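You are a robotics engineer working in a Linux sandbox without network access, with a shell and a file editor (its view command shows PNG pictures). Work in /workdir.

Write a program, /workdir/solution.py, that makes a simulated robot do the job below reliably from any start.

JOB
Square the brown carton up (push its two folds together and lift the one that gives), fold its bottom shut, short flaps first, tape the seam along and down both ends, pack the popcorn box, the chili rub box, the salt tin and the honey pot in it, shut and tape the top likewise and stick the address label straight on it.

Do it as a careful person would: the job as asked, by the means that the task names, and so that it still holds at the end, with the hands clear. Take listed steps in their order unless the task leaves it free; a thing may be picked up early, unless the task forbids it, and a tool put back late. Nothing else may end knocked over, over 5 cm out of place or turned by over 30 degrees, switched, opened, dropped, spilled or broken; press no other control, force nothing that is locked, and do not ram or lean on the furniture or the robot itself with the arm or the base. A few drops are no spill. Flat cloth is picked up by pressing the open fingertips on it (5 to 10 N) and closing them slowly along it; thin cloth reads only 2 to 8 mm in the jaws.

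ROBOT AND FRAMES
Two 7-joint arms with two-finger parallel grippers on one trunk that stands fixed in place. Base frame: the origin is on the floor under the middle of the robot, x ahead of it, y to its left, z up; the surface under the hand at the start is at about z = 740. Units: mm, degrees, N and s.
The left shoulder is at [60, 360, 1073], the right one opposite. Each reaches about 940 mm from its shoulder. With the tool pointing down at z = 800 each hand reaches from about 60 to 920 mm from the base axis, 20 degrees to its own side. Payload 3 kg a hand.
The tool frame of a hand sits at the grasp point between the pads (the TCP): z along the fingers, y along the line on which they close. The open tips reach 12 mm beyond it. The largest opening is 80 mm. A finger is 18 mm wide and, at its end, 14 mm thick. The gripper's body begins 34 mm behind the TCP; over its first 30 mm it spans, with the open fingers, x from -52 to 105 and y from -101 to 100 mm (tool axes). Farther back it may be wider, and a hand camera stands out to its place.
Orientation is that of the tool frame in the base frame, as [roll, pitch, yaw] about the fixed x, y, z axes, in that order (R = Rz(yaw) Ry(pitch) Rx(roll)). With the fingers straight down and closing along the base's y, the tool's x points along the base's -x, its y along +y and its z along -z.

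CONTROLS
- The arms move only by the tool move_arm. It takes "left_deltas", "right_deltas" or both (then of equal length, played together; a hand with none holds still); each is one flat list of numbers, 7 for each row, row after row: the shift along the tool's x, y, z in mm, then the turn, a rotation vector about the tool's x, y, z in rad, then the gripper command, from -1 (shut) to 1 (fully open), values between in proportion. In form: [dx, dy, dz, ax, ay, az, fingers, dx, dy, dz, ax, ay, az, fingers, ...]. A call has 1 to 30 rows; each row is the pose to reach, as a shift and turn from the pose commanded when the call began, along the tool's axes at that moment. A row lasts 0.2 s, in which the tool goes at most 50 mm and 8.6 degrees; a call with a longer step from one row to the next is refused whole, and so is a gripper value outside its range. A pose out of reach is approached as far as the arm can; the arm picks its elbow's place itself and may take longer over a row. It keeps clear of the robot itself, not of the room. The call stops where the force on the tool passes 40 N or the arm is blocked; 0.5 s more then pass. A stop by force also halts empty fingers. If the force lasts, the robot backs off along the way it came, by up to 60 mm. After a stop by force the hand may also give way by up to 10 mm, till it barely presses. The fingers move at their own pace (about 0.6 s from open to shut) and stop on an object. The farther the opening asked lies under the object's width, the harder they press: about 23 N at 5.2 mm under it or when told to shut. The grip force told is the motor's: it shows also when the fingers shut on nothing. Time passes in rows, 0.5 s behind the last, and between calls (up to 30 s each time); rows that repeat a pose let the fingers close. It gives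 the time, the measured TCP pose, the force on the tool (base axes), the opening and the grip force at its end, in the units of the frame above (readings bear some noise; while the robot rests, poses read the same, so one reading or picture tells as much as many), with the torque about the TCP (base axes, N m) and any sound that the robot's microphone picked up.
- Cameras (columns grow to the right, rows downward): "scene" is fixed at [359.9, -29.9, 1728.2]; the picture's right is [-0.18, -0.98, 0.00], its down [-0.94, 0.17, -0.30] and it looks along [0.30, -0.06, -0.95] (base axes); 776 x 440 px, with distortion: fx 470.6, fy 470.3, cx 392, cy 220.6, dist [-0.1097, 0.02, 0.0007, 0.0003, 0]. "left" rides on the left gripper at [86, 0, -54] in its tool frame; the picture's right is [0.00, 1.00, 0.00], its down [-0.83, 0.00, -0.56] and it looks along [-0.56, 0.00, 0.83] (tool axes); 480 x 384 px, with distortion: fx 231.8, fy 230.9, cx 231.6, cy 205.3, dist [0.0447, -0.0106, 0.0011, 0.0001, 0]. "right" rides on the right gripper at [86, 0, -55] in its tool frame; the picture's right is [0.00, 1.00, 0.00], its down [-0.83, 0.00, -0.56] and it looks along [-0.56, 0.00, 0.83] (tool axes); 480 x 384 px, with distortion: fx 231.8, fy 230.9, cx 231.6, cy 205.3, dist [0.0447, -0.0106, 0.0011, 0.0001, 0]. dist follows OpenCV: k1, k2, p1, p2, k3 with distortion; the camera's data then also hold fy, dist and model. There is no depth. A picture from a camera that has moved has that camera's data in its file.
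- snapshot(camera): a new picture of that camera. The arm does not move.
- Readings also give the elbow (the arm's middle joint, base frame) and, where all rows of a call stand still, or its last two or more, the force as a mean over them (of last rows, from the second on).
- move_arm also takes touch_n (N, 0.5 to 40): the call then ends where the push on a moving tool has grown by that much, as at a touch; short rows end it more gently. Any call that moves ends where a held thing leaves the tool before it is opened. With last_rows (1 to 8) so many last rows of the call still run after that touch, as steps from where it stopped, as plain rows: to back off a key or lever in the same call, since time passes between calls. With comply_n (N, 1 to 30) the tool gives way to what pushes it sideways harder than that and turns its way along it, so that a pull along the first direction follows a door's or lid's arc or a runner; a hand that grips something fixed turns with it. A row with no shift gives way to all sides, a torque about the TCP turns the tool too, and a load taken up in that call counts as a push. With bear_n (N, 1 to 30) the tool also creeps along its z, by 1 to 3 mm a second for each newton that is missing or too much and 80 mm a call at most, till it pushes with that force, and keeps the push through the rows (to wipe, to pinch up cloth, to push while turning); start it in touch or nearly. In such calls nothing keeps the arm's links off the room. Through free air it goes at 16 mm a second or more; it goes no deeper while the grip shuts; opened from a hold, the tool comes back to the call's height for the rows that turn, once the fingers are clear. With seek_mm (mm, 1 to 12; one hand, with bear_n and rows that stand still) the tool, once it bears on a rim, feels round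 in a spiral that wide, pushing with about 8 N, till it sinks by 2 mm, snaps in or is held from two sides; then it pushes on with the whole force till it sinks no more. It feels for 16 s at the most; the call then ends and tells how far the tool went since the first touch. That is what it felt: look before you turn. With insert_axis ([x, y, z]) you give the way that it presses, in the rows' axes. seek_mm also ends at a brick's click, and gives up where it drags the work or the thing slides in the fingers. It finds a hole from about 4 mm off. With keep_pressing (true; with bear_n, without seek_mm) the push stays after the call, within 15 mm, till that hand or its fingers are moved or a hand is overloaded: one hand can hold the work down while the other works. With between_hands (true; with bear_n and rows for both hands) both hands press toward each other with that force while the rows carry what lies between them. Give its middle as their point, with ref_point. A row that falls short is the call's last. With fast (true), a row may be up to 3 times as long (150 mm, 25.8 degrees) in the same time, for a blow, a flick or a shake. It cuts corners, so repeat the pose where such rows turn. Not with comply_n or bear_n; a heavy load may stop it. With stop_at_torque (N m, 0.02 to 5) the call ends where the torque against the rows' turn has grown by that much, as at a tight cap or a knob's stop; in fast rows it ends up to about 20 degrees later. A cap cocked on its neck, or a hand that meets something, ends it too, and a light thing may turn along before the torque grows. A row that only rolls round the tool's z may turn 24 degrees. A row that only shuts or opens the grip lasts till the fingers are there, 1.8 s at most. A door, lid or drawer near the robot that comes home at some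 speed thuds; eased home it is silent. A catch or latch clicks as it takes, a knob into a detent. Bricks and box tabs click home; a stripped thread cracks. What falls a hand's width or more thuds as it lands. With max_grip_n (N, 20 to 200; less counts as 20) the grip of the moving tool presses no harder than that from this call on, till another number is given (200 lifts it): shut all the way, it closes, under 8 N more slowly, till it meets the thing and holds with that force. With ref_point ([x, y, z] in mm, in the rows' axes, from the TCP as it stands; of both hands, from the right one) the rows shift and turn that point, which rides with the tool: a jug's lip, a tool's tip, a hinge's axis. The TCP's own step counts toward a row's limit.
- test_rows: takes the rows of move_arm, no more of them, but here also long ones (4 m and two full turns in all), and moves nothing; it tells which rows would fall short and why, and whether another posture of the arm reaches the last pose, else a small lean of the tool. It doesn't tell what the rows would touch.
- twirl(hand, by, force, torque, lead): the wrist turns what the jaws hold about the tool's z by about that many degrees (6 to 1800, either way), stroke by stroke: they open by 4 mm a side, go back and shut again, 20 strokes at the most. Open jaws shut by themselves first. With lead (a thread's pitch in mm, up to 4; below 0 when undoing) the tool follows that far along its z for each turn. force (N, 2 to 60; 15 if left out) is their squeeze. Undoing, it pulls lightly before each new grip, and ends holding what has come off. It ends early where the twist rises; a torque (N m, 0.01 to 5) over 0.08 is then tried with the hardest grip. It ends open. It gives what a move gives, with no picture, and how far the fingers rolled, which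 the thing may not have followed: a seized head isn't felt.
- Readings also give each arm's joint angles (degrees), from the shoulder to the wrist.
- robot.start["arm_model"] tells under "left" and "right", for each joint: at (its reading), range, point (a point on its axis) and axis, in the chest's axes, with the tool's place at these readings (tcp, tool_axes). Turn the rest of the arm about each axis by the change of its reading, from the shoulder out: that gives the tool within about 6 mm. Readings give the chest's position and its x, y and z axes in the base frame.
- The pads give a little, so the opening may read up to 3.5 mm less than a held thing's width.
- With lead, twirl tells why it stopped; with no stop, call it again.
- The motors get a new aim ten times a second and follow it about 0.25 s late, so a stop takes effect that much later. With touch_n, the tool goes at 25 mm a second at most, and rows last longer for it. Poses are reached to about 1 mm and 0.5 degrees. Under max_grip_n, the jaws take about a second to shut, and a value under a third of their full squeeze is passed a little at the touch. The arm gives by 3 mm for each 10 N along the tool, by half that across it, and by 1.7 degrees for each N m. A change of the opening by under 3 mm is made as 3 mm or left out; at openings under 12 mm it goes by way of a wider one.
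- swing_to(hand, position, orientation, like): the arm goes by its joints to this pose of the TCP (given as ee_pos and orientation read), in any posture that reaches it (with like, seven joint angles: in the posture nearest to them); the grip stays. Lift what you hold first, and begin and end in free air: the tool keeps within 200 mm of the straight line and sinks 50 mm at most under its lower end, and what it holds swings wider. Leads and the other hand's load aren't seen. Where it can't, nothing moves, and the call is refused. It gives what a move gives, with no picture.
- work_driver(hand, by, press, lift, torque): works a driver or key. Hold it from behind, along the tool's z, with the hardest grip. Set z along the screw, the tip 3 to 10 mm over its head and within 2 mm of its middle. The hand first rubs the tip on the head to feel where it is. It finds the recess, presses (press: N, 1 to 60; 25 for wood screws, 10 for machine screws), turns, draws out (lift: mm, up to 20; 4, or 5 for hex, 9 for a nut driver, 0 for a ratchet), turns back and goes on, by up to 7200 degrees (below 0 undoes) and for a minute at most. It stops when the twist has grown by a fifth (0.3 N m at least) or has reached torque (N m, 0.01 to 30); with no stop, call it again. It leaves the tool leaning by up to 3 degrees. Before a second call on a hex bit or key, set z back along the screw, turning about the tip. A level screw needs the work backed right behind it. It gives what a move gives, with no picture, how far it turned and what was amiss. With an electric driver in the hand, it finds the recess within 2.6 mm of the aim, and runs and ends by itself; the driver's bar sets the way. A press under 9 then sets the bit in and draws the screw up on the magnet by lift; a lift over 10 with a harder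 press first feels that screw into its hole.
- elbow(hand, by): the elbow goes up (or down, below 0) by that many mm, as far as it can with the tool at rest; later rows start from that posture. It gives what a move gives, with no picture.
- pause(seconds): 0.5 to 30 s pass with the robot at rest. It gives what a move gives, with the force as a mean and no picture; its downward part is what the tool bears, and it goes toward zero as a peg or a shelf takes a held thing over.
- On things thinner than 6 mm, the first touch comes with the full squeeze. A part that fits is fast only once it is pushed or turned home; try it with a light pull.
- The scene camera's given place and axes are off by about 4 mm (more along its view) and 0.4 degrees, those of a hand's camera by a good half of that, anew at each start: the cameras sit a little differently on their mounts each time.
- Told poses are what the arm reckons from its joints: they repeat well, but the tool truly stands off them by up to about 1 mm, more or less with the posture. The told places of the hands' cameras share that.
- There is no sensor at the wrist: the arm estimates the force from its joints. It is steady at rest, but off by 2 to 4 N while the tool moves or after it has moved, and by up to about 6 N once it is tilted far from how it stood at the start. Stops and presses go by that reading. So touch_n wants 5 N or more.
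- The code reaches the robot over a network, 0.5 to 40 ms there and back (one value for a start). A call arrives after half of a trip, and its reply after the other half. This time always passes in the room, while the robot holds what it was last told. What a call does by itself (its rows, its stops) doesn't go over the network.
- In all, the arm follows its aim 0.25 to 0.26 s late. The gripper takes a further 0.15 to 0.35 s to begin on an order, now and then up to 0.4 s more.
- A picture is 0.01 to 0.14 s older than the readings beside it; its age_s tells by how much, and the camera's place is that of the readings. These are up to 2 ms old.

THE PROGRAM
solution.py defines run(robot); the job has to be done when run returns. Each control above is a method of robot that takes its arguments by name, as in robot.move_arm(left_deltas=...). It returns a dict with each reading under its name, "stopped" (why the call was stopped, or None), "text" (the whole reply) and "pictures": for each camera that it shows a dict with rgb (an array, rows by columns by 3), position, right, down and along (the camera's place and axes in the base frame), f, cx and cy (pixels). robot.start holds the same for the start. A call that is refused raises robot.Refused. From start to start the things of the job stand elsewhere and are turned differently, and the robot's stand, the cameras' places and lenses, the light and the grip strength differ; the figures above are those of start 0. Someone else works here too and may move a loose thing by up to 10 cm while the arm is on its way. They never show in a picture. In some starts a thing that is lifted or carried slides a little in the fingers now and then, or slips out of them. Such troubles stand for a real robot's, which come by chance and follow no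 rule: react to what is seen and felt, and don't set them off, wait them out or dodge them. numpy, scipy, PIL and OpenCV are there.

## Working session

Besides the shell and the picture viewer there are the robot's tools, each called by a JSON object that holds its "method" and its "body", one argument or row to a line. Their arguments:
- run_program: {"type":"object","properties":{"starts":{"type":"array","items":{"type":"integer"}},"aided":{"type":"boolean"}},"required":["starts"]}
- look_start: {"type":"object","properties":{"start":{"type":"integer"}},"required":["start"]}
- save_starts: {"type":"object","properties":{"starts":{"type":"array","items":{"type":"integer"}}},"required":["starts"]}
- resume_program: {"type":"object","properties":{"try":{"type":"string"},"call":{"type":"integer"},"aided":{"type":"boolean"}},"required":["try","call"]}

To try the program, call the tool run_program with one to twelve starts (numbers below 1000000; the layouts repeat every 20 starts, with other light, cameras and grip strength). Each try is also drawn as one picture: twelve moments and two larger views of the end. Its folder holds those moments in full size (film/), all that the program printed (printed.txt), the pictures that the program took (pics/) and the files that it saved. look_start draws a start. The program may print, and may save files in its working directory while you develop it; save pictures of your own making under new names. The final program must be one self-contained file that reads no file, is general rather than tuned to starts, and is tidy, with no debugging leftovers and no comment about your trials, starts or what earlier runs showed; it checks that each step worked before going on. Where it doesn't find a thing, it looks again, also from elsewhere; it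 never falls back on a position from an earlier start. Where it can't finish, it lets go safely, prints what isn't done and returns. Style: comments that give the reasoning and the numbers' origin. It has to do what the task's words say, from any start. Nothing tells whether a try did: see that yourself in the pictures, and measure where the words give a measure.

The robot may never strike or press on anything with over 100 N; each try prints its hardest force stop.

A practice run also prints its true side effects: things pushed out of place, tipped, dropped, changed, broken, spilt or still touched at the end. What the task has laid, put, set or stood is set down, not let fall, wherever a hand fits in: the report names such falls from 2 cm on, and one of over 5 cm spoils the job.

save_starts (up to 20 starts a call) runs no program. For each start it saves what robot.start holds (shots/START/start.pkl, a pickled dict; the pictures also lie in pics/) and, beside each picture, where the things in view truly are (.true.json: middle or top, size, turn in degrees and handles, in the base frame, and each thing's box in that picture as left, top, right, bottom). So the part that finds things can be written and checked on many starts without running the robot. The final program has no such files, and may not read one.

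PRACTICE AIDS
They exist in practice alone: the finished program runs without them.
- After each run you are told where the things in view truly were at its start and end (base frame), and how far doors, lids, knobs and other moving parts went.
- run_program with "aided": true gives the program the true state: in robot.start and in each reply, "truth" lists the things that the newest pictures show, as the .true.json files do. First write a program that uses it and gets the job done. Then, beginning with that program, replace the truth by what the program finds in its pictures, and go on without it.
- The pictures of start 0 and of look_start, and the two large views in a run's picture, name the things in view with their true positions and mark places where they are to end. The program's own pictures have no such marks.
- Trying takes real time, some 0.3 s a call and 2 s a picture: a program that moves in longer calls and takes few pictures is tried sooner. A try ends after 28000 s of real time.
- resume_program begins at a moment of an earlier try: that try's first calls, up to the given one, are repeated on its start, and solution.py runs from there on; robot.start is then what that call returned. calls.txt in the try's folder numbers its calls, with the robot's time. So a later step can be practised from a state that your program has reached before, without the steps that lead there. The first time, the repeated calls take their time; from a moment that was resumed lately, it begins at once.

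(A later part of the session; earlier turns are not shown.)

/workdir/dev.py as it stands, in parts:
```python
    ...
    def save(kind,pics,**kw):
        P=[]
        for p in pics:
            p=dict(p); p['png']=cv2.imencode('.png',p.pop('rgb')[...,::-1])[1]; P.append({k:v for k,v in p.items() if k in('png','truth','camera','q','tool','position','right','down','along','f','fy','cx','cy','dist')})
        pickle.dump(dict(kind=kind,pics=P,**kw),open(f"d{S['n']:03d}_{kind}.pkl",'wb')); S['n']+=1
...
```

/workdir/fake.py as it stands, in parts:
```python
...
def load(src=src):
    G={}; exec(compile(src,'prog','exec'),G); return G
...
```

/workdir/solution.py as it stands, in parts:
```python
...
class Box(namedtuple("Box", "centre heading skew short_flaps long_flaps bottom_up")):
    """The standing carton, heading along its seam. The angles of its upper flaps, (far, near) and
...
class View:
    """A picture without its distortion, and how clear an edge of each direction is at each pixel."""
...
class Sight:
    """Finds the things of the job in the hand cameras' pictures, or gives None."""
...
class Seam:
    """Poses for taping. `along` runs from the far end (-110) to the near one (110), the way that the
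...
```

```bash
cd /workdir && cat > ver.py <<'E'
import sys,glob,os
from PIL import Image, ImageDraw
# ver.py RUN out starts... : per start: bottom top-view, 2 bottom legs, packed (L,R), 2 top legs, final
run,out,starts=sys.argv[1],sys.argv[2],sys.argv[3:]
rows=[]
for s in starts:
    d=f'runs/{run}_start{s}/pics'; P=sorted((int(f.split('/')[-1].split('_')[0]),f.split('_')[-1][0],f) for f in glob.glob(d+'/*.png') if 'scene' not in f)
    pairs=[(a[0],a[2],b[2]) for a,b in zip(P,P[1:]) if a[1]=='l' and b[1]=='r' and b[0]==a[0]+1]
    legs=[(p,q) for p,q in zip(pairs,pairs[1:]) if q[0]==p[0]+3]
    inpair={p[1] for p in pairs}; lefts=[a[0] for a in P if a[1]=='l' and a[2] not in inpair and legs[0][0][0]<a[0]<legs[-1][0][0]]
    packed=[p for p in pairs if p[0]>max(lefts)][0]
    rows.append((s,[legs[0][0][1],*legs[0][1][1:],packed[1],*legs[-1][1][1:],pairs[-1][1]]))
w,h=270,216
W=Image.new('RGB',(w*7,h*len(rows)))
for r,(s,fs) in enumerate(rows):
    for c,f in enumerate(fs):
        i=Image.open(f).convert('RGB')
        i=(i.crop((130,40,380,240)) if c in(3,6) else i.crop((60,0,435,300)) if c==0 else i).resize((w,h),Image.LANCZOS)
        ImageDraw.Draw(i).text((3,3),f'{s} '+f.split('/')[-1],fill=(0,0,255)); W.paste(i,(c*w,r*h))
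W.save(out)
E
python ver.py 087 v1.png 200 201 202 203 204 205 && python ver.py 087 v2.png 206 207 208 209 210 211
```

```text
Traceback (most recent call last):
  File "/workdir/ver.py", line 11, in <module>
    packed=[p for p in pairs if p[0]>max(lefts)][0]
                                     ~~~^^^^^^^
ValueError: max() iterable argument is empty
```

View /workdir/v1.png

```text
The path /workdir/v1.png does not exist. Please provide a valid path.
```

View /workdir/v2.png

```text
The path /workdir/v2.png does not exist. Please provide a valid path.
```

```bash
cd /workdir && for s in 200 201 205; do ls runs/087_start$s/pics | grep png | sed 's/.png//; s/_left/l/; s/_right/r/' | tr '\n' ' '; echo; done
```

```text
000l 000r 000_scene 002r 004r 015r 019l 020r 032l 033r 050l 051r 069l 070r 084l 085r 094l 095r 106l 107r 116l 117r 119r 128r 134r 137r 179l 180r 183l 184r 206l 207r 217l 218r 226l 227r 230l 232l 235l 247l 250l 253l 265l 267l 270l 282l 284l 287l 298l 299r 307l 308r 315l 316r 326l 327r 336l 337r 339r 347r 352r 355r 393l 394r 396l 397r 401r 404l 421l 422r 432l 433r 
000l 000r 000_scene 002r 004r 016r 021l 022r 034l 035r 052l 053r 070l 071r 086l 087r 096l 097r 107l 108r 117l 118r 120r 130r 136r 139r 182l 183r 185l 186r 208l 209r 219l 220r 228l 229r 233l 235l 238l 250l 252l 255l 267l 269l 273l 284l 287l 290l 301l 302r 310l 311r 318l 319r 329l 330r 338l 339r 342r 349r 354r 356r 394l 395r 397l 398r 402r 405l 421l 422r 431l 432r 
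000l 000r 000_scene 002r 005r 016r 021l 022r 035l 036r 053l 054r 071l 072r 086l 087r 096l 097r 107l 108r 117l 118r 120r 130r 136r 138r 186l 187r 190l 191r 213l 214r 224l 225r 233l 234r 237l 239l 242l 254l 257l 260l 274l 276l 279l 292l 293r 296l 298l 311l 312r 315l 317l 320l 332l 334l 337l 348l 349r 358l 359r 366l 367r 376l 377r 385l 386r 389r 397r 412l 413r 416r 418r 420r 422r 424r 426r 428r 431r 433r 442r 444l 445r 448r 456r 461r 463r 502l 503r 505l 506r 509r 512l 528l 529r 539l 540r 
```

```bash
cd /workdir && sed -i 's/if q\[0\]==p\[0\]+3\]/if q[0]-p[0] in(3,4)]/' ver.py && python ver.py 087 v1.png 200 201 202 203 204 205 && python ver.py 087 v2.png 206 207 208 209 210 211
```

```text
(no output)
```

View /workdir/v1.png

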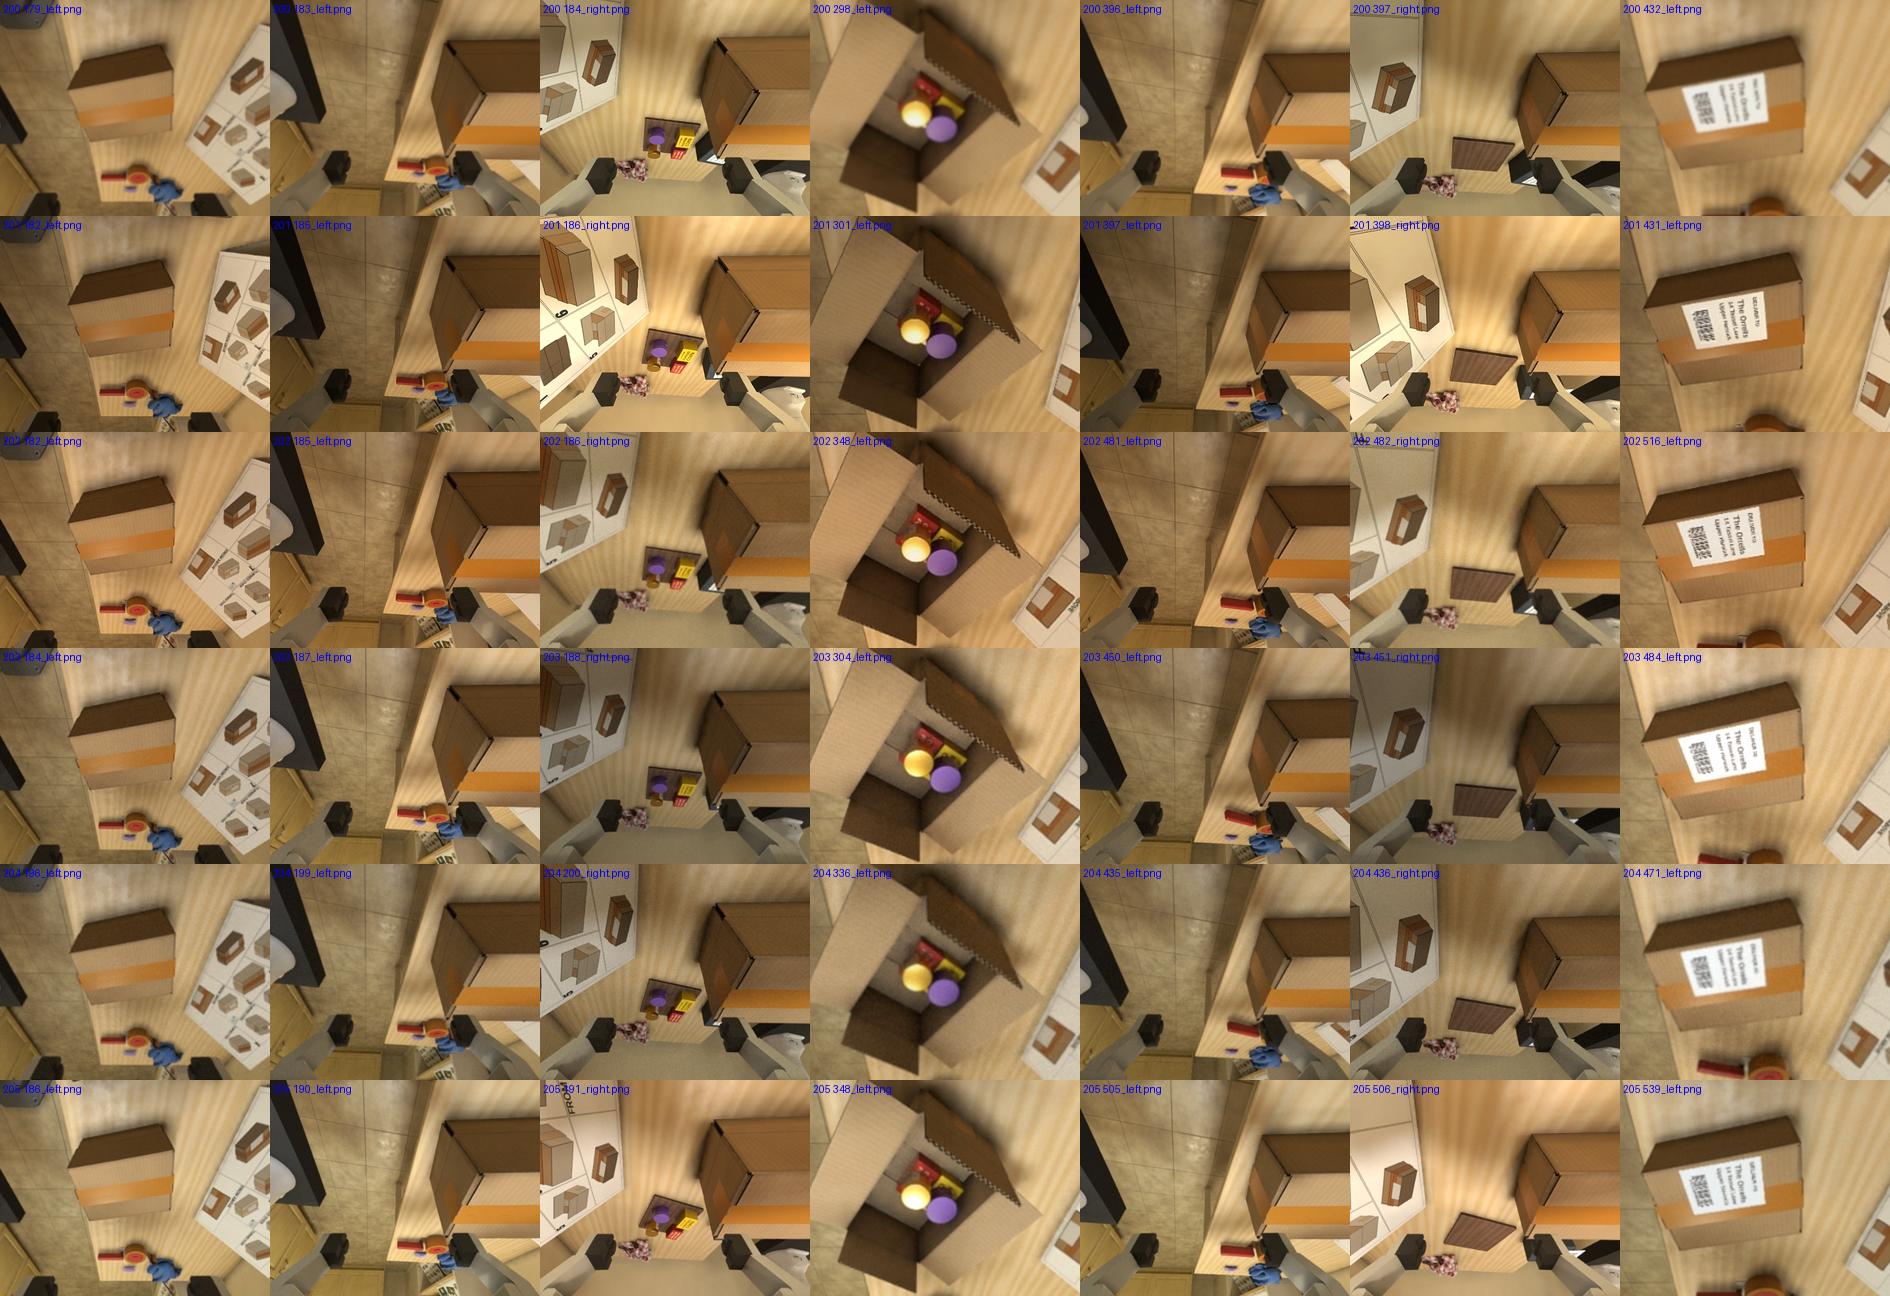

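View /workdir/v2.png

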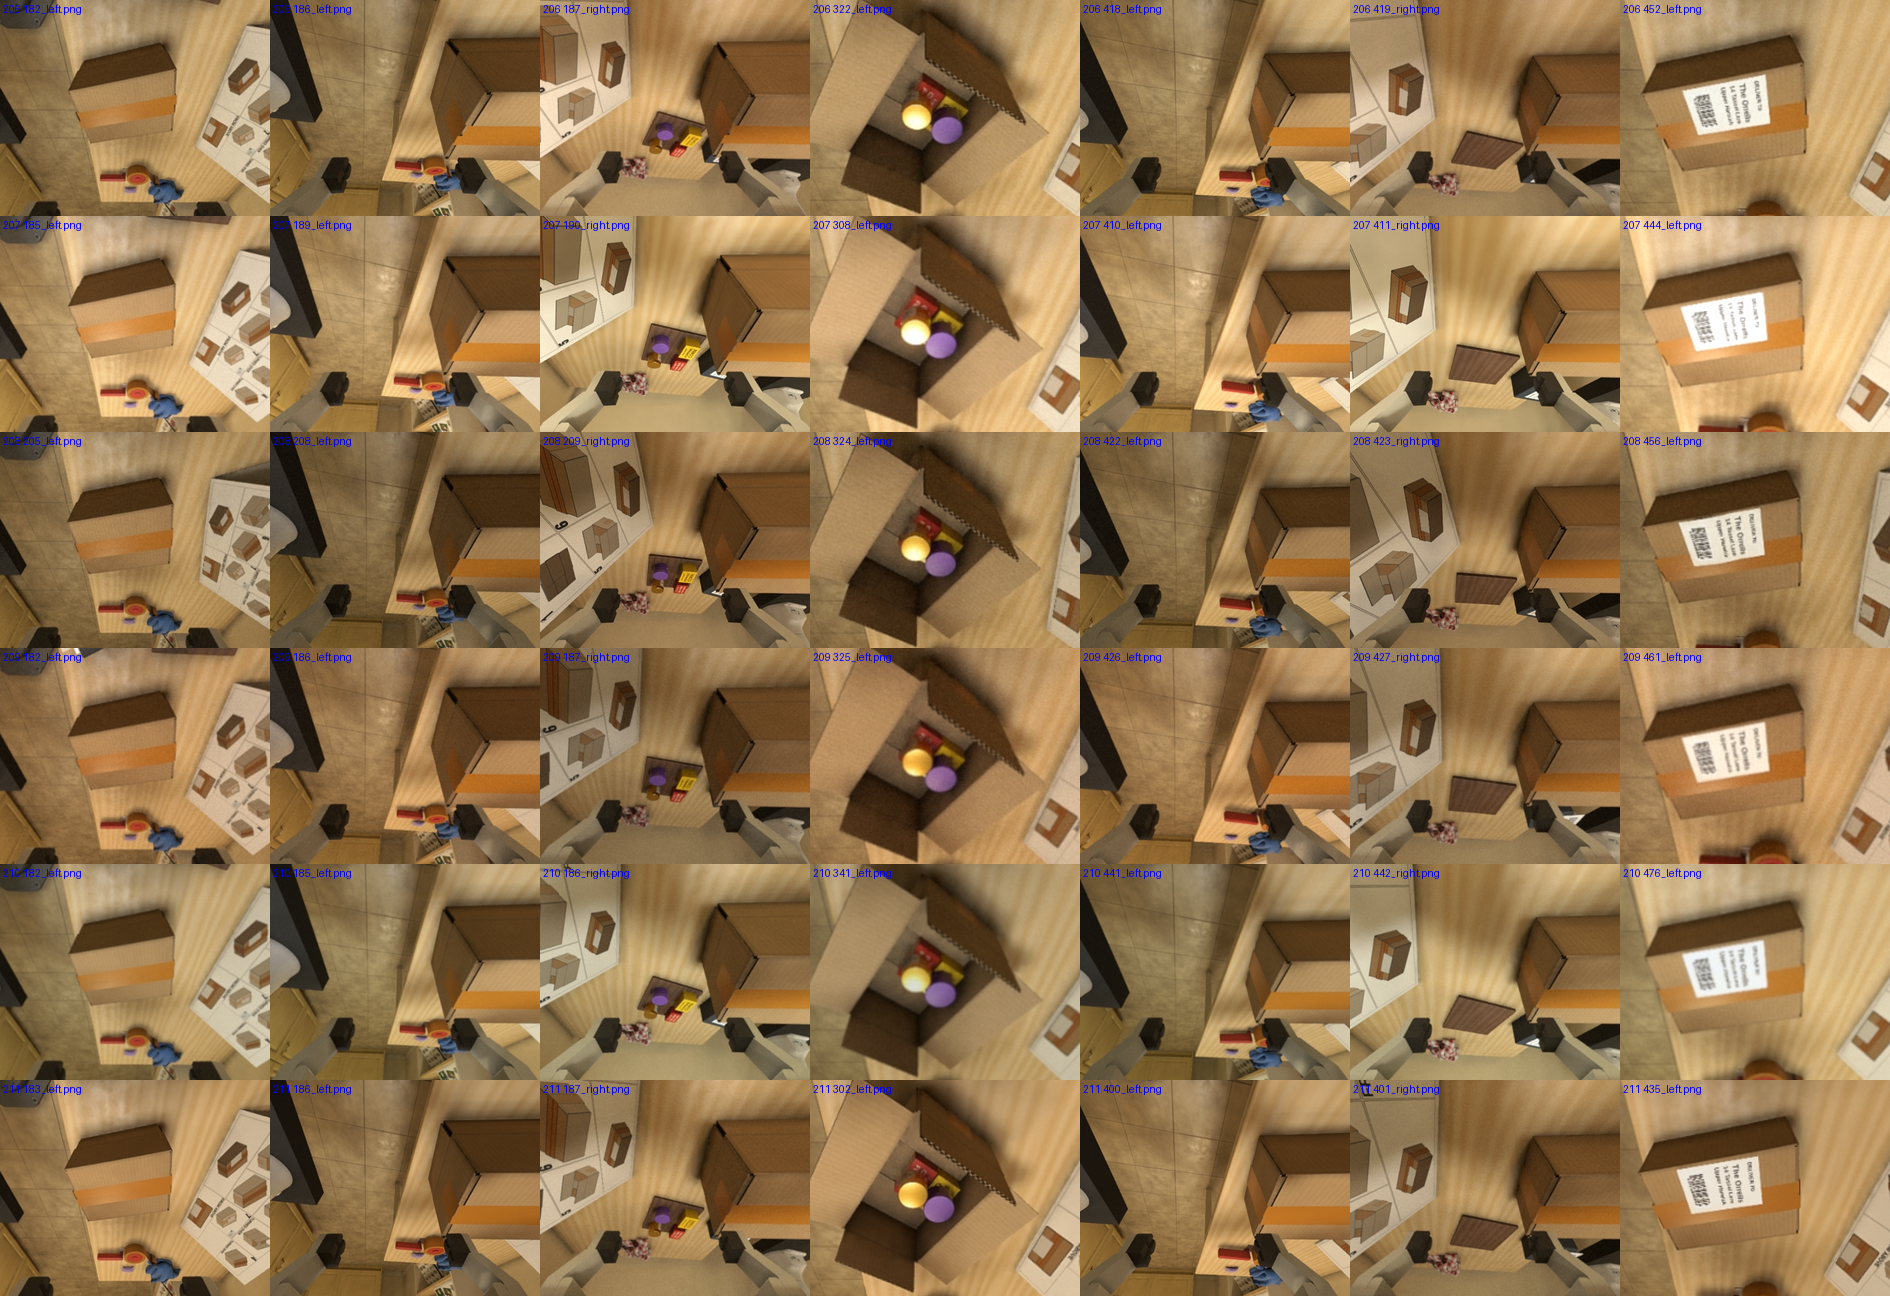

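```bash
cd /workdir && cat > legs.py <<'E'
import sys,glob,json,numpy as np,cv2
from PIL import Image, ImageDraw
import solution as S
# rectified end walls (1 px = 1 mm): bottom near, bottom far, top near, top far
run,out,starts=sys.argv[1],sys.argv[2],sys.argv[3:]
def pic(f):
    j=json.load(open(f[:-4]+'.json')); j['rgb']=np.array(Image.open(f).convert('RGB')); return j
rows=[]
for s in starts:
    d=f'runs/{run}_start{s}/pics'; P=sorted((int(f.split('/')[-1].split('_')[0]),f.split('_')[-1][0],f) for f in glob.glob(d+'/*.png') if 'scene' not in f)
    pairs=[(a[0],a[2],b[2]) for a,b in zip(P,P[1:]) if a[1]=='l' and b[1]=='r' and b[0]==a[0]+1]
    legs=[(p,q) for p,q in zip(pairs,pairs[1:]) if q[0]-p[0] in(3,4)]
    row=[]
    for (p,q),up in ((legs[0],True),(legs[-1],False)):
        box=S.Sight(None,None).box([S.View(pic(f)) for f in p[1:]],S.Box(S.TAPE_AT,10.,0.,(90,90),(90,90),up)); seam=S.Seam(box)
        for f,end in zip(q[1:],(seam.run,-seam.run)):
            j=pic(f); a,z=np.meshgrid(np.arange(-80,81.),np.arange(12,-108,-1.))
            pts=seam.top+110*end+a[...,None]*seam.left+z[...,None]*S.Z
            R=np.array([j[k] for k in('right','down','along')]); K=np.array([[j['f'],0,j['cx']],[0,j['fy'],j['cy']],[0,0,1]])
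            px=cv2.projectPoints((pts.reshape(-1,3)-j['position'])@R.T,np.zeros(3),np.zeros(3),K,np.array(j['dist']))[0].reshape(*a.shape,2).astype(np.float32)
            im=cv2.remap(j['rgb'],px[...,0],px[...,1],cv2.INTER_CUBIC).astype(float); im=np.clip(im*170/np.median(im[30:90,20:140,0]),0,255).astype(np.uint8)
            for k in(25,50,75): im[12+k,:8]=(0,0,255)
            row.append(im)
    im=Image.fromarray(np.hstack(row)); ImageDraw.Draw(im).text((12,104),s,fill=(0,0,255)); rows.append(np.array(im))
while len(rows)%2: rows.append(0*rows[0])
h=len(rows)//2
Image.fromarray(np.hstack([np.vstack(rows[:h]),np.vstack(rows[h:])])).save(out)
E
python legs.py 087 v3.png $(seq 200 211)
```

```text
Traceback (most recent call last):
  File "/workdir/legs.py", line 15, in <module>
    box=S.Sight(None,None).box([S.View(pic(f)) for f in p[1:]],S.Box(S.TAPE_AT,10.,0.,(90,90),(90,90),up)); seam=S.Seam(box)
                                                                                                                 ~~~~~~^^^^^
  File "/workdir/solution.py", line 713, in __init__
    self.top, self.run, self.left = point(box.centre, box.rim + 2), -level(box.heading), level(box.heading + 90)
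                                          ^^^^^^^^^^
AttributeError: 'NoneType' object has no attribute 'centre'
```

View /workdir/v3.png

```text
The path /workdir/v3.png does not exist. Please provide a valid path.
```

```bash
cd /workdir && sed -i 's/(90,90),(90,90),up)); seam=S.Seam(box)/(90,90),(90,90),up)) or S.Box(np.array([600.,-215]),10.5,0.,(90,90),(90,90),up); seam=S.Seam(box)/' legs.py && python legs.py 087 v3.png $(seq 200 211)
```

```text
(no output)
```

View /workdir/v3.png

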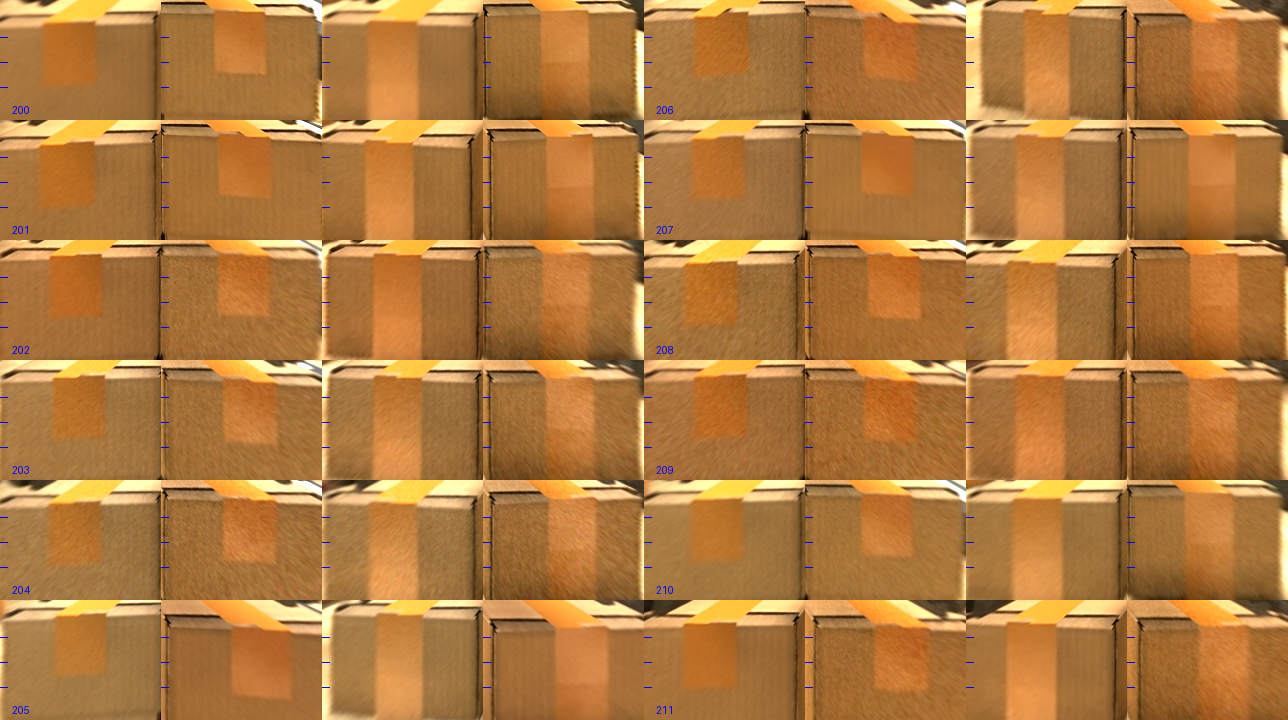

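```bash
cd /workdir; cmp solution.py solution_v7.py
```

```text
(no output)
```

{"method": "run_program", "body": {
  "starts": [212,213,214,215,216,217,218,219,220,221,222,223],
  "aided": false
}}

```text
start 212: the program ran to its end; ended at 805 s after 426 calls; force stops 0; side effects: none; picture: runs/088_start212/film.png
truly, at the start (base frame, mm): brown carton middle [590.0, -186.0, 742.0], turned -61.0 degrees; popcorn box middle [712.0, 45.0, 771.0], turned -99.0 degrees; brown carton inside top [548.0, -209.0, 818.0], turned -61.0 degrees; chili rub box middle [728.0, 149.0, 768.0], turned -99.0 degrees; salt tin middle [807.0, 33.0, 772.0], turned -99.0 degrees; honey pot middle [823.0, 131.0, 775.0], turned -99.0 degrees; address label middle [531.0, 34.0, 815.0], turned -97.0 degrees; brown carton back bottom flap middle [582.0, -361.0, 751.0], turned to 0.0 degrees (shut 90.0, open 0.0); brown carton right bottom flap middle [603.0, -390.0, 744.0], turned to -0.0 degrees (shut 90.0, open 0.0); brown carton back wall middle [662.0, -317.0, 751.0], turned to 178.0 degrees (shut 90.0, open 0.0); brown carton front bottom flap middle [510.0, -230.0, 742.0], turned to 0.0 degrees (shut 90.0, open 0.0); brown carton back top flap middle [742.0, -273.0, 751.0], turned to 0.0 degrees (shut 90.0, open 0.0); brown carton left bottom flap middle [496.0, -197.0, 748.0], turned to 0.0 degrees (shut 90.0, open 0.0); red tape gun middle [653.0, -586.0, 769.0], turned -10.0 degrees; brown carton left wall middle [573.0, -155.0, 748.0], turned to 2.0 degrees (shut 90.0, open 0.0); brown carton front top flap middle [670.0, -141.0, 742.0], turned to 0.0 degrees (shut 90.0, open 0.0)
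truly, at the end (base frame, mm): brown carton middle [586.0, -141.0, 795.0], turned 10.0 degrees; address label middle [595.0, -182.0, 850.0], turned -80.0 degrees; brown carton front top flap middle [593.0, -179.0, 848.0], turned to 90.3 degrees (shut 90.0, open 0.0); brown carton back top flap middle [613.0, -253.0, 848.0], turned to 90.2 degrees (shut 90.0, open 0.0); brown carton right top flap middle [676.0, -204.0, 844.0], turned to 90.6 degrees (shut 90.0, open 0.0); brown carton left top flap middle [530.0, -228.0, 843.0], turned to 92.3 degrees (shut 90.0, open 0.0); brown carton back wall middle [620.0, -291.0, 795.0], turned to 92.5 degrees (shut 90.0, open 0.0); brown carton right wall middle [713.0, -196.0, 795.0], turned to 87.5 degrees (shut 90.0, open 0.0); brown carton left wall middle [493.0, -236.0, 795.0], turned to 87.5 degrees (shut 90.0, open 0.0); label feeder middle [557.0, 31.0, 777.0], turned -97.0 degrees
truly, parts that move: brown carton back bottom flap turns from 90 (shut) to 0 (open) degrees: 0 at the start, -0.1 to 90.3 on the way, 90 at the end; brown carton right bottom flap turns from 90 (shut) to 0 (open) degrees: -0 at the start, -0.4 to 154.4 on the way, 89.7 at the end; brown carton back wall turns from 90 (shut) to 0 (open) degrees: 178 at the start, 45 to 178 on the way, 92.5 at the end; brown carton front bottom flap turns from 90 (shut) to 0 (open) degrees: 0 at the start, 0 to 90.4 on the way, 90 at the end; brown carton back top flap turns from 90 (shut) to 0 (open) degrees: 0 at the start, -121.9 to 90.4 on the way, 90.2 at the end; brown carton left bottom flap turns from 90 (shut) to 0 (open) degrees: 0 at the start, 0 to 146 on the way, 89.7 at the end; brown carton left wall turns from 90 (shut) to 0 (open) degrees: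 2 at the start, 2 to 135 on the way, 87.5 at the end; brown carton front top flap turns from 90 (shut) to 0 (open) degrees: 0 at the start, -121.1 to 90.4 on the way, 90.3 at the end
Trouble as I pack the salt tin: the salt tin is not between the fingers
Trouble as I pack the salt tin: the fingers have met something at the salt tin
The carton is packed, taped and labelled.

start 213: the program ran to its end; ended at 672 s after 374 calls; force stops 0; side effects: none; picture: runs/088_start213/film.png
truly, at the start (base frame, mm): brown carton middle [678.0, -187.0, 742.0], turned -100.0 degrees; popcorn box middle [698.0, 26.0, 771.0], turned -93.0 degrees; brown carton inside top [632.0, -179.0, 818.0], turned -100.0 degrees; chili rub box middle [703.0, 132.0, 768.0], turned -93.0 degrees; salt tin middle [794.0, 24.0, 772.0], turned -93.0 degrees; honey pot middle [799.0, 124.0, 775.0], turned -93.0 degrees; address label middle [525.0, 61.0, 815.0], turned -112.0 degrees; label feeder middle [549.0, 51.0, 777.0], turned -112.0 degrees; brown carton back bottom flap middle [562.0, -318.0, 751.0], turned to 0.0 degrees (shut 90.0, open 0.0); gift board middle [749.0, 77.0, 746.0], turned -93.0 degrees; brown carton back wall middle [652.0, -335.0, 751.0], turned to 178.0 degrees (shut 90.0, open 0.0); brown carton right bottom flap middle [559.0, -354.0, 744.0], turned to -0.0 degrees (shut 90.0, open 0.0); brown carton front bottom flap middle [588.0, -171.0, 742.0], turned to 0.0 degrees (shut 90.0, open 0.0); brown carton left bottom flap middle [598.0, -137.0, 748.0], turned to 0.0 degrees (shut 90.0, open 0.0); brown carton right wall middle [645.0, -369.0, 744.0], turned to 2.0 degrees (shut 90.0, open 0.0); brown carton left wall middle [684.0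, -153.0, 748.0], turned to 2.0 degrees (shut 90.0, open 0.0)
truly, at the end (base frame, mm): brown carton middle [537.0, -376.0, 795.0], turned 55.0 degrees; popcorn box middle [637.0, -445.0, 764.0], turned -126.0 degrees; brown carton inside top [599.0, -420.0, 748.0], turned 55.0 degrees; chili rub box middle [596.0, -417.0, 762.0], turned -126.0 degrees; salt tin middle [635.0, -444.0, 803.0], turned -104.0 degrees; honey pot middle [912.0, 204.0, 763.0], turned 4.0 degrees; address label middle [525.0, 61.0, 815.0], turned -112.0 degrees; brown carton left top flap middle [535.0, -511.0, 882.0], turned to -0.3 degrees (shut 90.0, open 0.0); brown carton back top flap middle [692.0, -485.0, 860.0], turned to -71.6 degrees (shut 90.0, open 0.0); brown carton left wall middle [535.0, -511.0, 795.0], turned to 89.4 degrees (shut 90.0, open 0.0); brown carton back wall middle [663.0, -464.0, 795.0], turned to 90.6 degrees (shut 90.0, open 0.0); brown carton right top flap middle [664.0, -328.0, 882.0], turned to -0.0 degrees (shut 90.0, open 0.0); brown carton front top flap middle [507.0, -355.0, 860.0], turned to -72.3 degrees (shut 90.0, open 0.0); red tape gun middle [631.0, -695.0, 769.0], turned 0.0 degrees; brown carton left bottom flap middle [557.0, -480.0, 746.0], turned to 90.0 degrees (shut 90.0, open 0.0); label feeder middle [549.0, 51.0, 777.0], turned -112.0 degrees
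truly, parts that move: brown carton back bottom flap turns from 90 (shut) to 0 (open) degrees: 0 at the start, 0 to 90.5 on the way, 90 at the end; brown carton back wall turns from 90 (shut) to 0 (open) degrees: 178 at the start, 45 to 178 on the way, 90.6 at the end; brown carton right bottom flap turns from 90 (shut) to 0 (open) degrees: -0 at the start, -0.2 to 153.5 on the way, 90 at the end; brown carton front bottom flap turns from 90 (shut) to 0 (open) degrees: 0 at the start, 0 to 90.6 on the way, 90.3 at the end; brown carton left bottom flap turns from 90 (shut) to 0 (open) degrees: 0 at the start, 0 to 146.1 on the way, 90 at the end; brown carton right wall turns from 90 (shut) to 0 (open) degrees: 2 at the start, 2 to 135 on the way, 89.4 at the end; brown carton left wall turns from 90 (shut) to 0 (open) degrees: 2 at the start, 2 to 135 on the way, 89.4 at the end; brown carton right top flap turns from 90 (shut) to 0 (open) degrees: -0 at the start, -0 to -0 on the way, -0 at the end
Trouble as I pack the honey pot: stopped in row 7 (left hand): the held thing left the tool; the commanded pose is now the measured one
Trouble as I pack the honey pot: the honey pot is no longer under the hand
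Trouble as I pack the honey pot: the honey pot is no longer under the hand
Trouble as I pack the honey pot: a pose is out of reach
Trouble as I pack the honey pot: the honey pot is no longer under the hand
Trouble as I pack the honey pot: the honey pot is no longer under the hand
Trouble as I pack the honey pot: the honey pot is no longer under the hand
Not done: pack the honey pot; look at the packed carton; fold the top's short flaps; fold the top's long flaps; tape the top; put the tape gun back; stick the label on

start 214: the program ran to its end; ended at 755 s after 391 calls; force stops 0; side effects: none; picture: runs/088_start214/film.png
truly, at the start (base frame, mm): brown carton middle [629.0, -185.0, 742.0], turned -90.0 degrees; popcorn box middle [700.0, 32.0, 771.0], turned -90.0 degrees; brown carton inside top [581.0, -185.0, 818.0], turned -90.0 degrees; chili rub box middle [700.0, 138.0, 768.0], turned -90.0 degrees; salt tin middle [796.0, 35.0, 772.0], turned -90.0 degrees; honey pot middle [796.0, 135.0, 775.0], turned -90.0 degrees; address label middle [537.0, 60.0, 815.0], turned -90.0 degrees; brown carton back wall middle [629.0, -335.0, 751.0], turned to 178.0 degrees (shut 90.0, open 0.0); label feeder middle [563.0, 60.0, 777.0], turned -90.0 degrees; brown carton back bottom flap middle [537.0, -335.0, 751.0], turned to 0.0 degrees (shut 90.0, open 0.0); brown carton right wall middle [629.0, -370.0, 744.0], turned to 2.0 degrees (shut 90.0, open 0.0); gift board middle [748.0, 85.0, 746.0], turned -90.0 degrees; brown carton left wall middle [629.0, -150.0, 748.0], turned to 2.0 degrees (shut 90.0, open 0.0); brown carton back top flap middle [720.0, -335.0, 751.0], turned to 0.0 degrees (shut 90.0, open 0.0); brown carton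 front bottom flap middle [537.0, -185.0, 742.0], turned to 0.0 degrees (shut 90.0, open 0.0); brown carton right bottom flap middle [541.0, -370.0, 744.0], turned to -0.0 degrees (shut 90.0, open 0.0)
truly, at the end (base frame, mm): brown carton middle [586.0, -140.0, 795.0], turned 11.0 degrees; address label middle [594.0, -181.0, 850.0], turned -79.0 degrees; brown carton front top flap middle [593.0, -177.0, 848.0], turned to 90.5 degrees (shut 90.0, open 0.0); brown carton back top flap middle [609.0, -253.0, 848.0], turned to 90.3 degrees (shut 90.0, open 0.0); brown carton right top flap middle [674.0, -201.0, 842.0], turned to 92.6 degrees (shut 90.0, open 0.0); brown carton left top flap middle [529.0, -229.0, 841.0], turned to 94.1 degrees (shut 90.0, open 0.0); brown carton back wall middle [617.0, -291.0, 795.0], turned to 90.6 degrees (shut 90.0, open 0.0); brown carton right wall middle [711.0, -194.0, 795.0], turned to 89.4 degrees (shut 90.0, open 0.0); brown carton left wall middle [492.0, -237.0, 795.0], turned to 89.4 degrees (shut 90.0, open 0.0); label feeder middle [563.0, 60.0, 777.0], turned -90.0 degrees; red tape gun middle [667.0, -561.0, 769.0], turned 0.0 degrees
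truly, parts that move: brown carton back wall turns from 90 (shut) to 0 (open) degrees: 178 at the start, 45 to 178 on the way, 90.6 at the end; brown carton back bottom flap turns from 90 (shut) to 0 (open) degrees: 0 at the start, 0 to 90.5 on the way, 90 at the end; brown carton right wall turns from 90 (shut) to 0 (open) degrees: 2 at the start, 2 to 135 on the way, 89.4 at the end; brown carton left wall turns from 90 (shut) to 0 (open) degrees: 2 at the start, 2 to 135 on the way, 89.4 at the end; brown carton back top flap turns from 90 (shut) to 0 (open) degrees: 0 at the start, -121.7 to 90.5 on the way, 90.3 at the end; brown carton front bottom flap turns from 90 (shut) to 0 (open) degrees: 0 at the start, 0 to 90.5 on the way, 90 at the end; brown carton right bottom flap turns from 90 (shut) to 0 (open) degrees: -0 at the start, -0.3 to 159.2 on the way, 89.9 at the end; brown carton right top flap turns from 90 (shut) to 0 (open) degrees: -0 at the start, -0 to 147.8 on the way, 92.6 at the end
The carton is packed, taped and labelled.

start 215: the program ran to its end; ended at 763 s after 394 calls; force stops 0; side effects: none; picture: runs/088_start215/film.png
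truly, at the start (base frame, mm): brown carton middle [616.0, -185.0, 742.0], turned -81.0 degrees; popcorn box middle [706.0, 39.0, 771.0], turned -100.0 degrees; brown carton inside top [569.0, -193.0, 818.0], turned -81.0 degrees; chili rub box middle [724.0, 143.0, 768.0], turned -100.0 degrees; salt tin middle [801.0, 25.0, 772.0], turned -100.0 degrees; honey pot middle [818.0, 124.0, 775.0], turned -100.0 degrees; address label middle [546.0, 82.0, 815.0], turned -85.0 degrees; label feeder middle [572.0, 84.0, 777.0], turned -85.0 degrees; brown carton back wall middle [640.0, -333.0, 751.0], turned to 178.0 degrees (shut 90.0, open 0.0); brown carton back bottom flap middle [550.0, -348.0, 751.0], turned to 0.0 degrees (shut 90.0, open 0.0); brown carton right wall middle [646.0, -368.0, 744.0], turned to 2.0 degrees (shut 90.0, open 0.0); brown carton right bottom flap middle [560.0, -382.0, 744.0], turned to -0.0 degrees (shut 90.0, open 0.0); brown carton back top flap middle [730.0, -318.0, 751.0], turned to 0.0 degrees (shut 90.0, open 0.0); brown carton front bottom flap middle [526.0, -200.0, 742.0], turned to 0.0 degrees (shut 90.0, open 0.0); brown carton right top flap middle [732.0, -353.0, 744.0], turned to -0.0 degrees (shut 90.0, open 0.0); brown carton left wall middle [610.0, -150.0, 748.0], turned to 2.0 degrees (shut 90.0, open 0.0)
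truly, at the end (base frame, mm): brown carton middle [584.0, -141.0, 795.0], turned 12.0 degrees; address label middle [593.0, -181.0, 850.0], turned -79.0 degrees; brown carton front top flap middle [591.0, -179.0, 848.0], turned to 90.4 degrees (shut 90.0, open 0.0); brown carton back top flap middle [610.0, -254.0, 848.0], turned to 90.2 degrees (shut 90.0, open 0.0); brown carton left top flap middle [528.0, -231.0, 843.0], turned to 91.6 degrees (shut 90.0, open 0.0); brown carton right top flap middle [673.0, -202.0, 843.0], turned to 92.2 degrees (shut 90.0, open 0.0); brown carton back wall middle [617.0, -291.0, 795.0], turned to 91.1 degrees (shut 90.0, open 0.0); brown carton right wall middle [710.0, -194.0, 795.0], turned to 88.9 degrees (shut 90.0, open 0.0); brown carton left wall middle [491.0, -239.0, 795.0], turned to 88.9 degrees (shut 90.0, open 0.0); label feeder middle [572.0, 84.0, 777.0], turned -85.0 degrees; red tape gun middle [664.0, -565.0, 769.0], turned 7.0 degrees
truly, parts that move: brown carton back wall turns from 90 (shut) to 0 (open) degrees: 178 at the start, 45 to 178 on the way, 91.1 at the end; brown carton back bottom flap turns from 90 (shut) to 0 (open) degrees: 0 at the start, 0 to 90.4 on the way, 90 at the end; brown carton right wall turns from 90 (shut) to 0 (open) degrees: 2 at the start, 2 to 135 on the way, 88.9 at the end; brown carton right bottom flap turns from 90 (shut) to 0 (open) degrees: -0 at the start, -0.8 to 154.1 on the way, 89.7 at the end; brown carton back top flap turns from 90 (shut) to 0 (open) degrees: 0 at the start, -121.6 to 90.5 on the way, 90.2 at the end; brown carton front bottom flap turns from 90 (shut) to 0 (open) degrees: 0 at the start, 0 to 90.4 on the way, 90 at the end; brown carton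 right top flap turns from 90 (shut) to 0 (open) degrees: -0 at the start, -0 to 152.7 on the way, 92.2 at the end; brown carton left wall turns from 90 (shut) to 0 (open) degrees: 2 at the start, 2 to 135 on the way, 88.9 at the end
The carton is packed, taped and labelled.

start 216: the program ran to its end; ended at 774 s after 386 calls; force stops 0; side effects: none; picture: runs/088_start216/film.png
truly, at the start (base frame, mm): brown carton middle [624.0, -167.0, 742.0], turned -99.0 degrees; popcorn box middle [709.0, 34.0, 771.0], turned -96.0 degrees; brown carton inside top [578.0, -160.0, 818.0], turned -99.0 degrees; chili rub box middle [721.0, 139.0, 768.0], turned -96.0 degrees; salt tin middle [805.0, 26.0, 772.0], turned -96.0 degrees; honey pot middle [816.0, 125.0, 775.0], turned -96.0 degrees; address label middle [541.0, 83.0, 815.0], turned -85.0 degrees; brown carton back bottom flap middle [510.0, -301.0, 751.0], turned to 0.0 degrees (shut 90.0, open 0.0); brown carton right bottom flap middle [508.0, -336.0, 744.0], turned to -0.0 degrees (shut 90.0, open 0.0); brown carton back wall middle [600.0, -315.0, 751.0], turned to 178.0 degrees (shut 90.0, open 0.0); brown carton right wall middle [594.0, -350.0, 744.0], turned to 2.0 degrees (shut 90.0, open 0.0); label feeder middle [567.0, 85.0, 777.0], turned -85.0 degrees; brown carton front bottom flap middle [534.0, -153.0, 742.0], turned to 0.0 degrees (shut 90.0, open 0.0); brown carton back top flap middle [690.0, -330.0, 751.0], turned to 0.0 degrees (shut 90.0, open 0.0); brown carton right top flap middle [681.0, -364.0, 744.0], turned to -0.0 degrees (shut 90.0, open 0.0); brown carton left bottom flap middle [543.0, -119.0, 748.0], turned to 0.0 degrees (shut 90.0, open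 0.0)
truly, at the end (base frame, mm): brown carton middle [586.0, -141.0, 795.0], turned 11.0 degrees; address label middle [596.0, -182.0, 850.0], turned -79.0 degrees; brown carton front top flap middle [593.0, -179.0, 848.0], turned to 90.4 degrees (shut 90.0, open 0.0); brown carton back top flap middle [614.0, -253.0, 848.0], turned to 90.1 degrees (shut 90.0, open 0.0); brown carton right top flap middle [676.0, -203.0, 844.0], turned to 90.5 degrees (shut 90.0, open 0.0); brown carton left top flap middle [531.0, -229.0, 842.0], turned to 92.8 degrees (shut 90.0, open 0.0); brown carton back wall middle [622.0, -291.0, 795.0], turned to 92.5 degrees (shut 90.0, open 0.0); brown carton right wall middle [713.0, -195.0, 795.0], turned to 87.5 degrees (shut 90.0, open 0.0); brown carton left wall middle [494.0, -238.0, 795.0], turned to 87.5 degrees (shut 90.0, open 0.0); label feeder middle [567.0, 85.0, 777.0], turned -85.0 degrees; red tape gun middle [650.0, -578.0, 769.0], turned -13.0 degrees
truly, parts that move: brown carton back bottom flap turns from 90 (shut) to 0 (open) degrees: 0 at the start, -0.3 to 90.3 on the way, 90 at the end; brown carton right bottom flap turns from 90 (shut) to 0 (open) degrees: -0 at the start, -0 to 149.2 on the way, 89.7 at the end; brown carton back wall turns from 90 (shut) to 0 (open) degrees: 178 at the start, 45 to 178 on the way, 92.5 at the end; brown carton right wall turns from 90 (shut) to 0 (open) degrees: 2 at the start, 2 to 135 on the way, 87.5 at the end; brown carton front bottom flap turns from 90 (shut) to 0 (open) degrees: 0 at the start, 0 to 90.4 on the way, 90 at the end; brown carton back top flap turns from 90 (shut) to 0 (open) degrees: 0 at the start, -122.1 to 90.3 on the way, 90.1 at the end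; brown carton right top flap turns from 90 (shut) to 0 (open) degrees: -0 at the start, -0 to 149.3 on the way, 90.5 at the end; brown carton left bottom flap turns from 90 (shut) to 0 (open) degrees: 0 at the start, 0 to 151.4 on the way, 89.7 at the end
The carton is packed, taped and labelled.

start 217: the program ran to its end; ended at 759 s after 389 calls; force stops 0; side effects: none; picture: runs/088_start217/film.png
truly, at the start (base frame, mm): brown carton middle [623.0, -195.0, 742.0], turned -102.0 degrees; popcorn box middle [691.0, 44.0, 771.0], turned -94.0 degrees; brown carton inside top [577.0, -185.0, 818.0], turned -102.0 degrees; chili rub box middle [699.0, 150.0, 768.0], turned -94.0 degrees; salt tin middle [787.0, 40.0, 772.0], turned -94.0 degrees; honey pot middle [794.0, 140.0, 775.0], turned -94.0 degrees; address label middle [506.0, 85.0, 815.0], turned -97.0 degrees; brown carton back wall middle [592.0, -341.0, 751.0], turned to 178.0 degrees (shut 90.0, open 0.0); brown carton back bottom flap middle [503.0, -323.0, 751.0], turned to 0.0 degrees (shut 90.0, open 0.0); brown carton back top flap middle [682.0, -360.0, 751.0], turned to 0.0 degrees (shut 90.0, open 0.0); red tape gun middle [634.0, -585.0, 769.0], turned 2.0 degrees; brown carton front bottom flap middle [533.0, -176.0, 742.0], turned to 0.0 degrees (shut 90.0, open 0.0); brown carton front top flap middle [712.0, -213.0, 742.0], turned to 0.0 degrees (shut 90.0, open 0.0); brown carton left wall middle [630.0, -160.0, 748.0], turned to 2.0 degrees (shut 90.0, open 0.0); label feeder middle [532.0, 82.0, 777.0], turned -97.0 degrees; brown carton left bottom flap middle [544.0, -143.0, 748.0], turned to 0.0 degrees (shut 90.0, open 0.0)
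truly, at the end (base frame, mm): brown carton middle [587.0, -140.0, 795.0], turned 11.0 degrees; address label middle [596.0, -182.0, 850.0], turned -80.0 degrees; brown carton front top flap middle [594.0, -178.0, 848.0], turned to 90.4 degrees (shut 90.0, open 0.0); brown carton back top flap middle [611.0, -253.0, 848.0], turned to 90.2 degrees (shut 90.0, open 0.0); brown carton right top flap middle [675.0, -203.0, 844.0], turned to 90.6 degrees (shut 90.0, open 0.0); brown carton left top flap middle [530.0, -228.0, 843.0], turned to 91.5 degrees (shut 90.0, open 0.0); brown carton back wall middle [618.0, -291.0, 795.0], turned to 91.4 degrees (shut 90.0, open 0.0); brown carton right wall middle [712.0, -195.0, 795.0], turned to 88.6 degrees (shut 90.0, open 0.0); brown carton left wall middle [492.0, -236.0, 795.0], turned to 88.6 degrees (shut 90.0, open 0.0); label feeder middle [532.0, 82.0, 777.0], turned -97.0 degrees; red tape gun middle [639.0, -587.0, 769.0], turned 1.0 degrees
truly, parts that move: brown carton back wall turns from 90 (shut) to 0 (open) degrees: 178 at the start, 45 to 178 on the way, 91.4 at the end; brown carton back bottom flap turns from 90 (shut) to 0 (open) degrees: 0 at the start, -0.2 to 90.3 on the way, 90 at the end; brown carton back top flap turns from 90 (shut) to 0 (open) degrees: 0 at the start, -119.7 to 90.4 on the way, 90.2 at the end; brown carton front bottom flap turns from 90 (shut) to 0 (open) degrees: 0 at the start, 0 to 90.4 on the way, 90 at the end; brown carton front top flap turns from 90 (shut) to 0 (open) degrees: 0 at the start, -122.8 to 90.4 on the way, 90.4 at the end; brown carton left wall turns from 90 (shut) to 0 (open) degrees: 2 at the start, 2 to 135 on the way, 88.6 at the end; brown carton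 left bottom flap turns from 90 (shut) to 0 (open) degrees: 0 at the start, 0 to 148.7 on the way, 89.7 at the end; brown carton right top flap turns from 90 (shut) to 0 (open) degrees: -0 at the start, -0 to 149.4 on the way, 90.6 at the end
The carton is packed, taped and labelled.

start 218: the program ran to its end; ended at 805 s after 411 calls; force stops 0; side effects: none; picture: runs/088_start218/film.png
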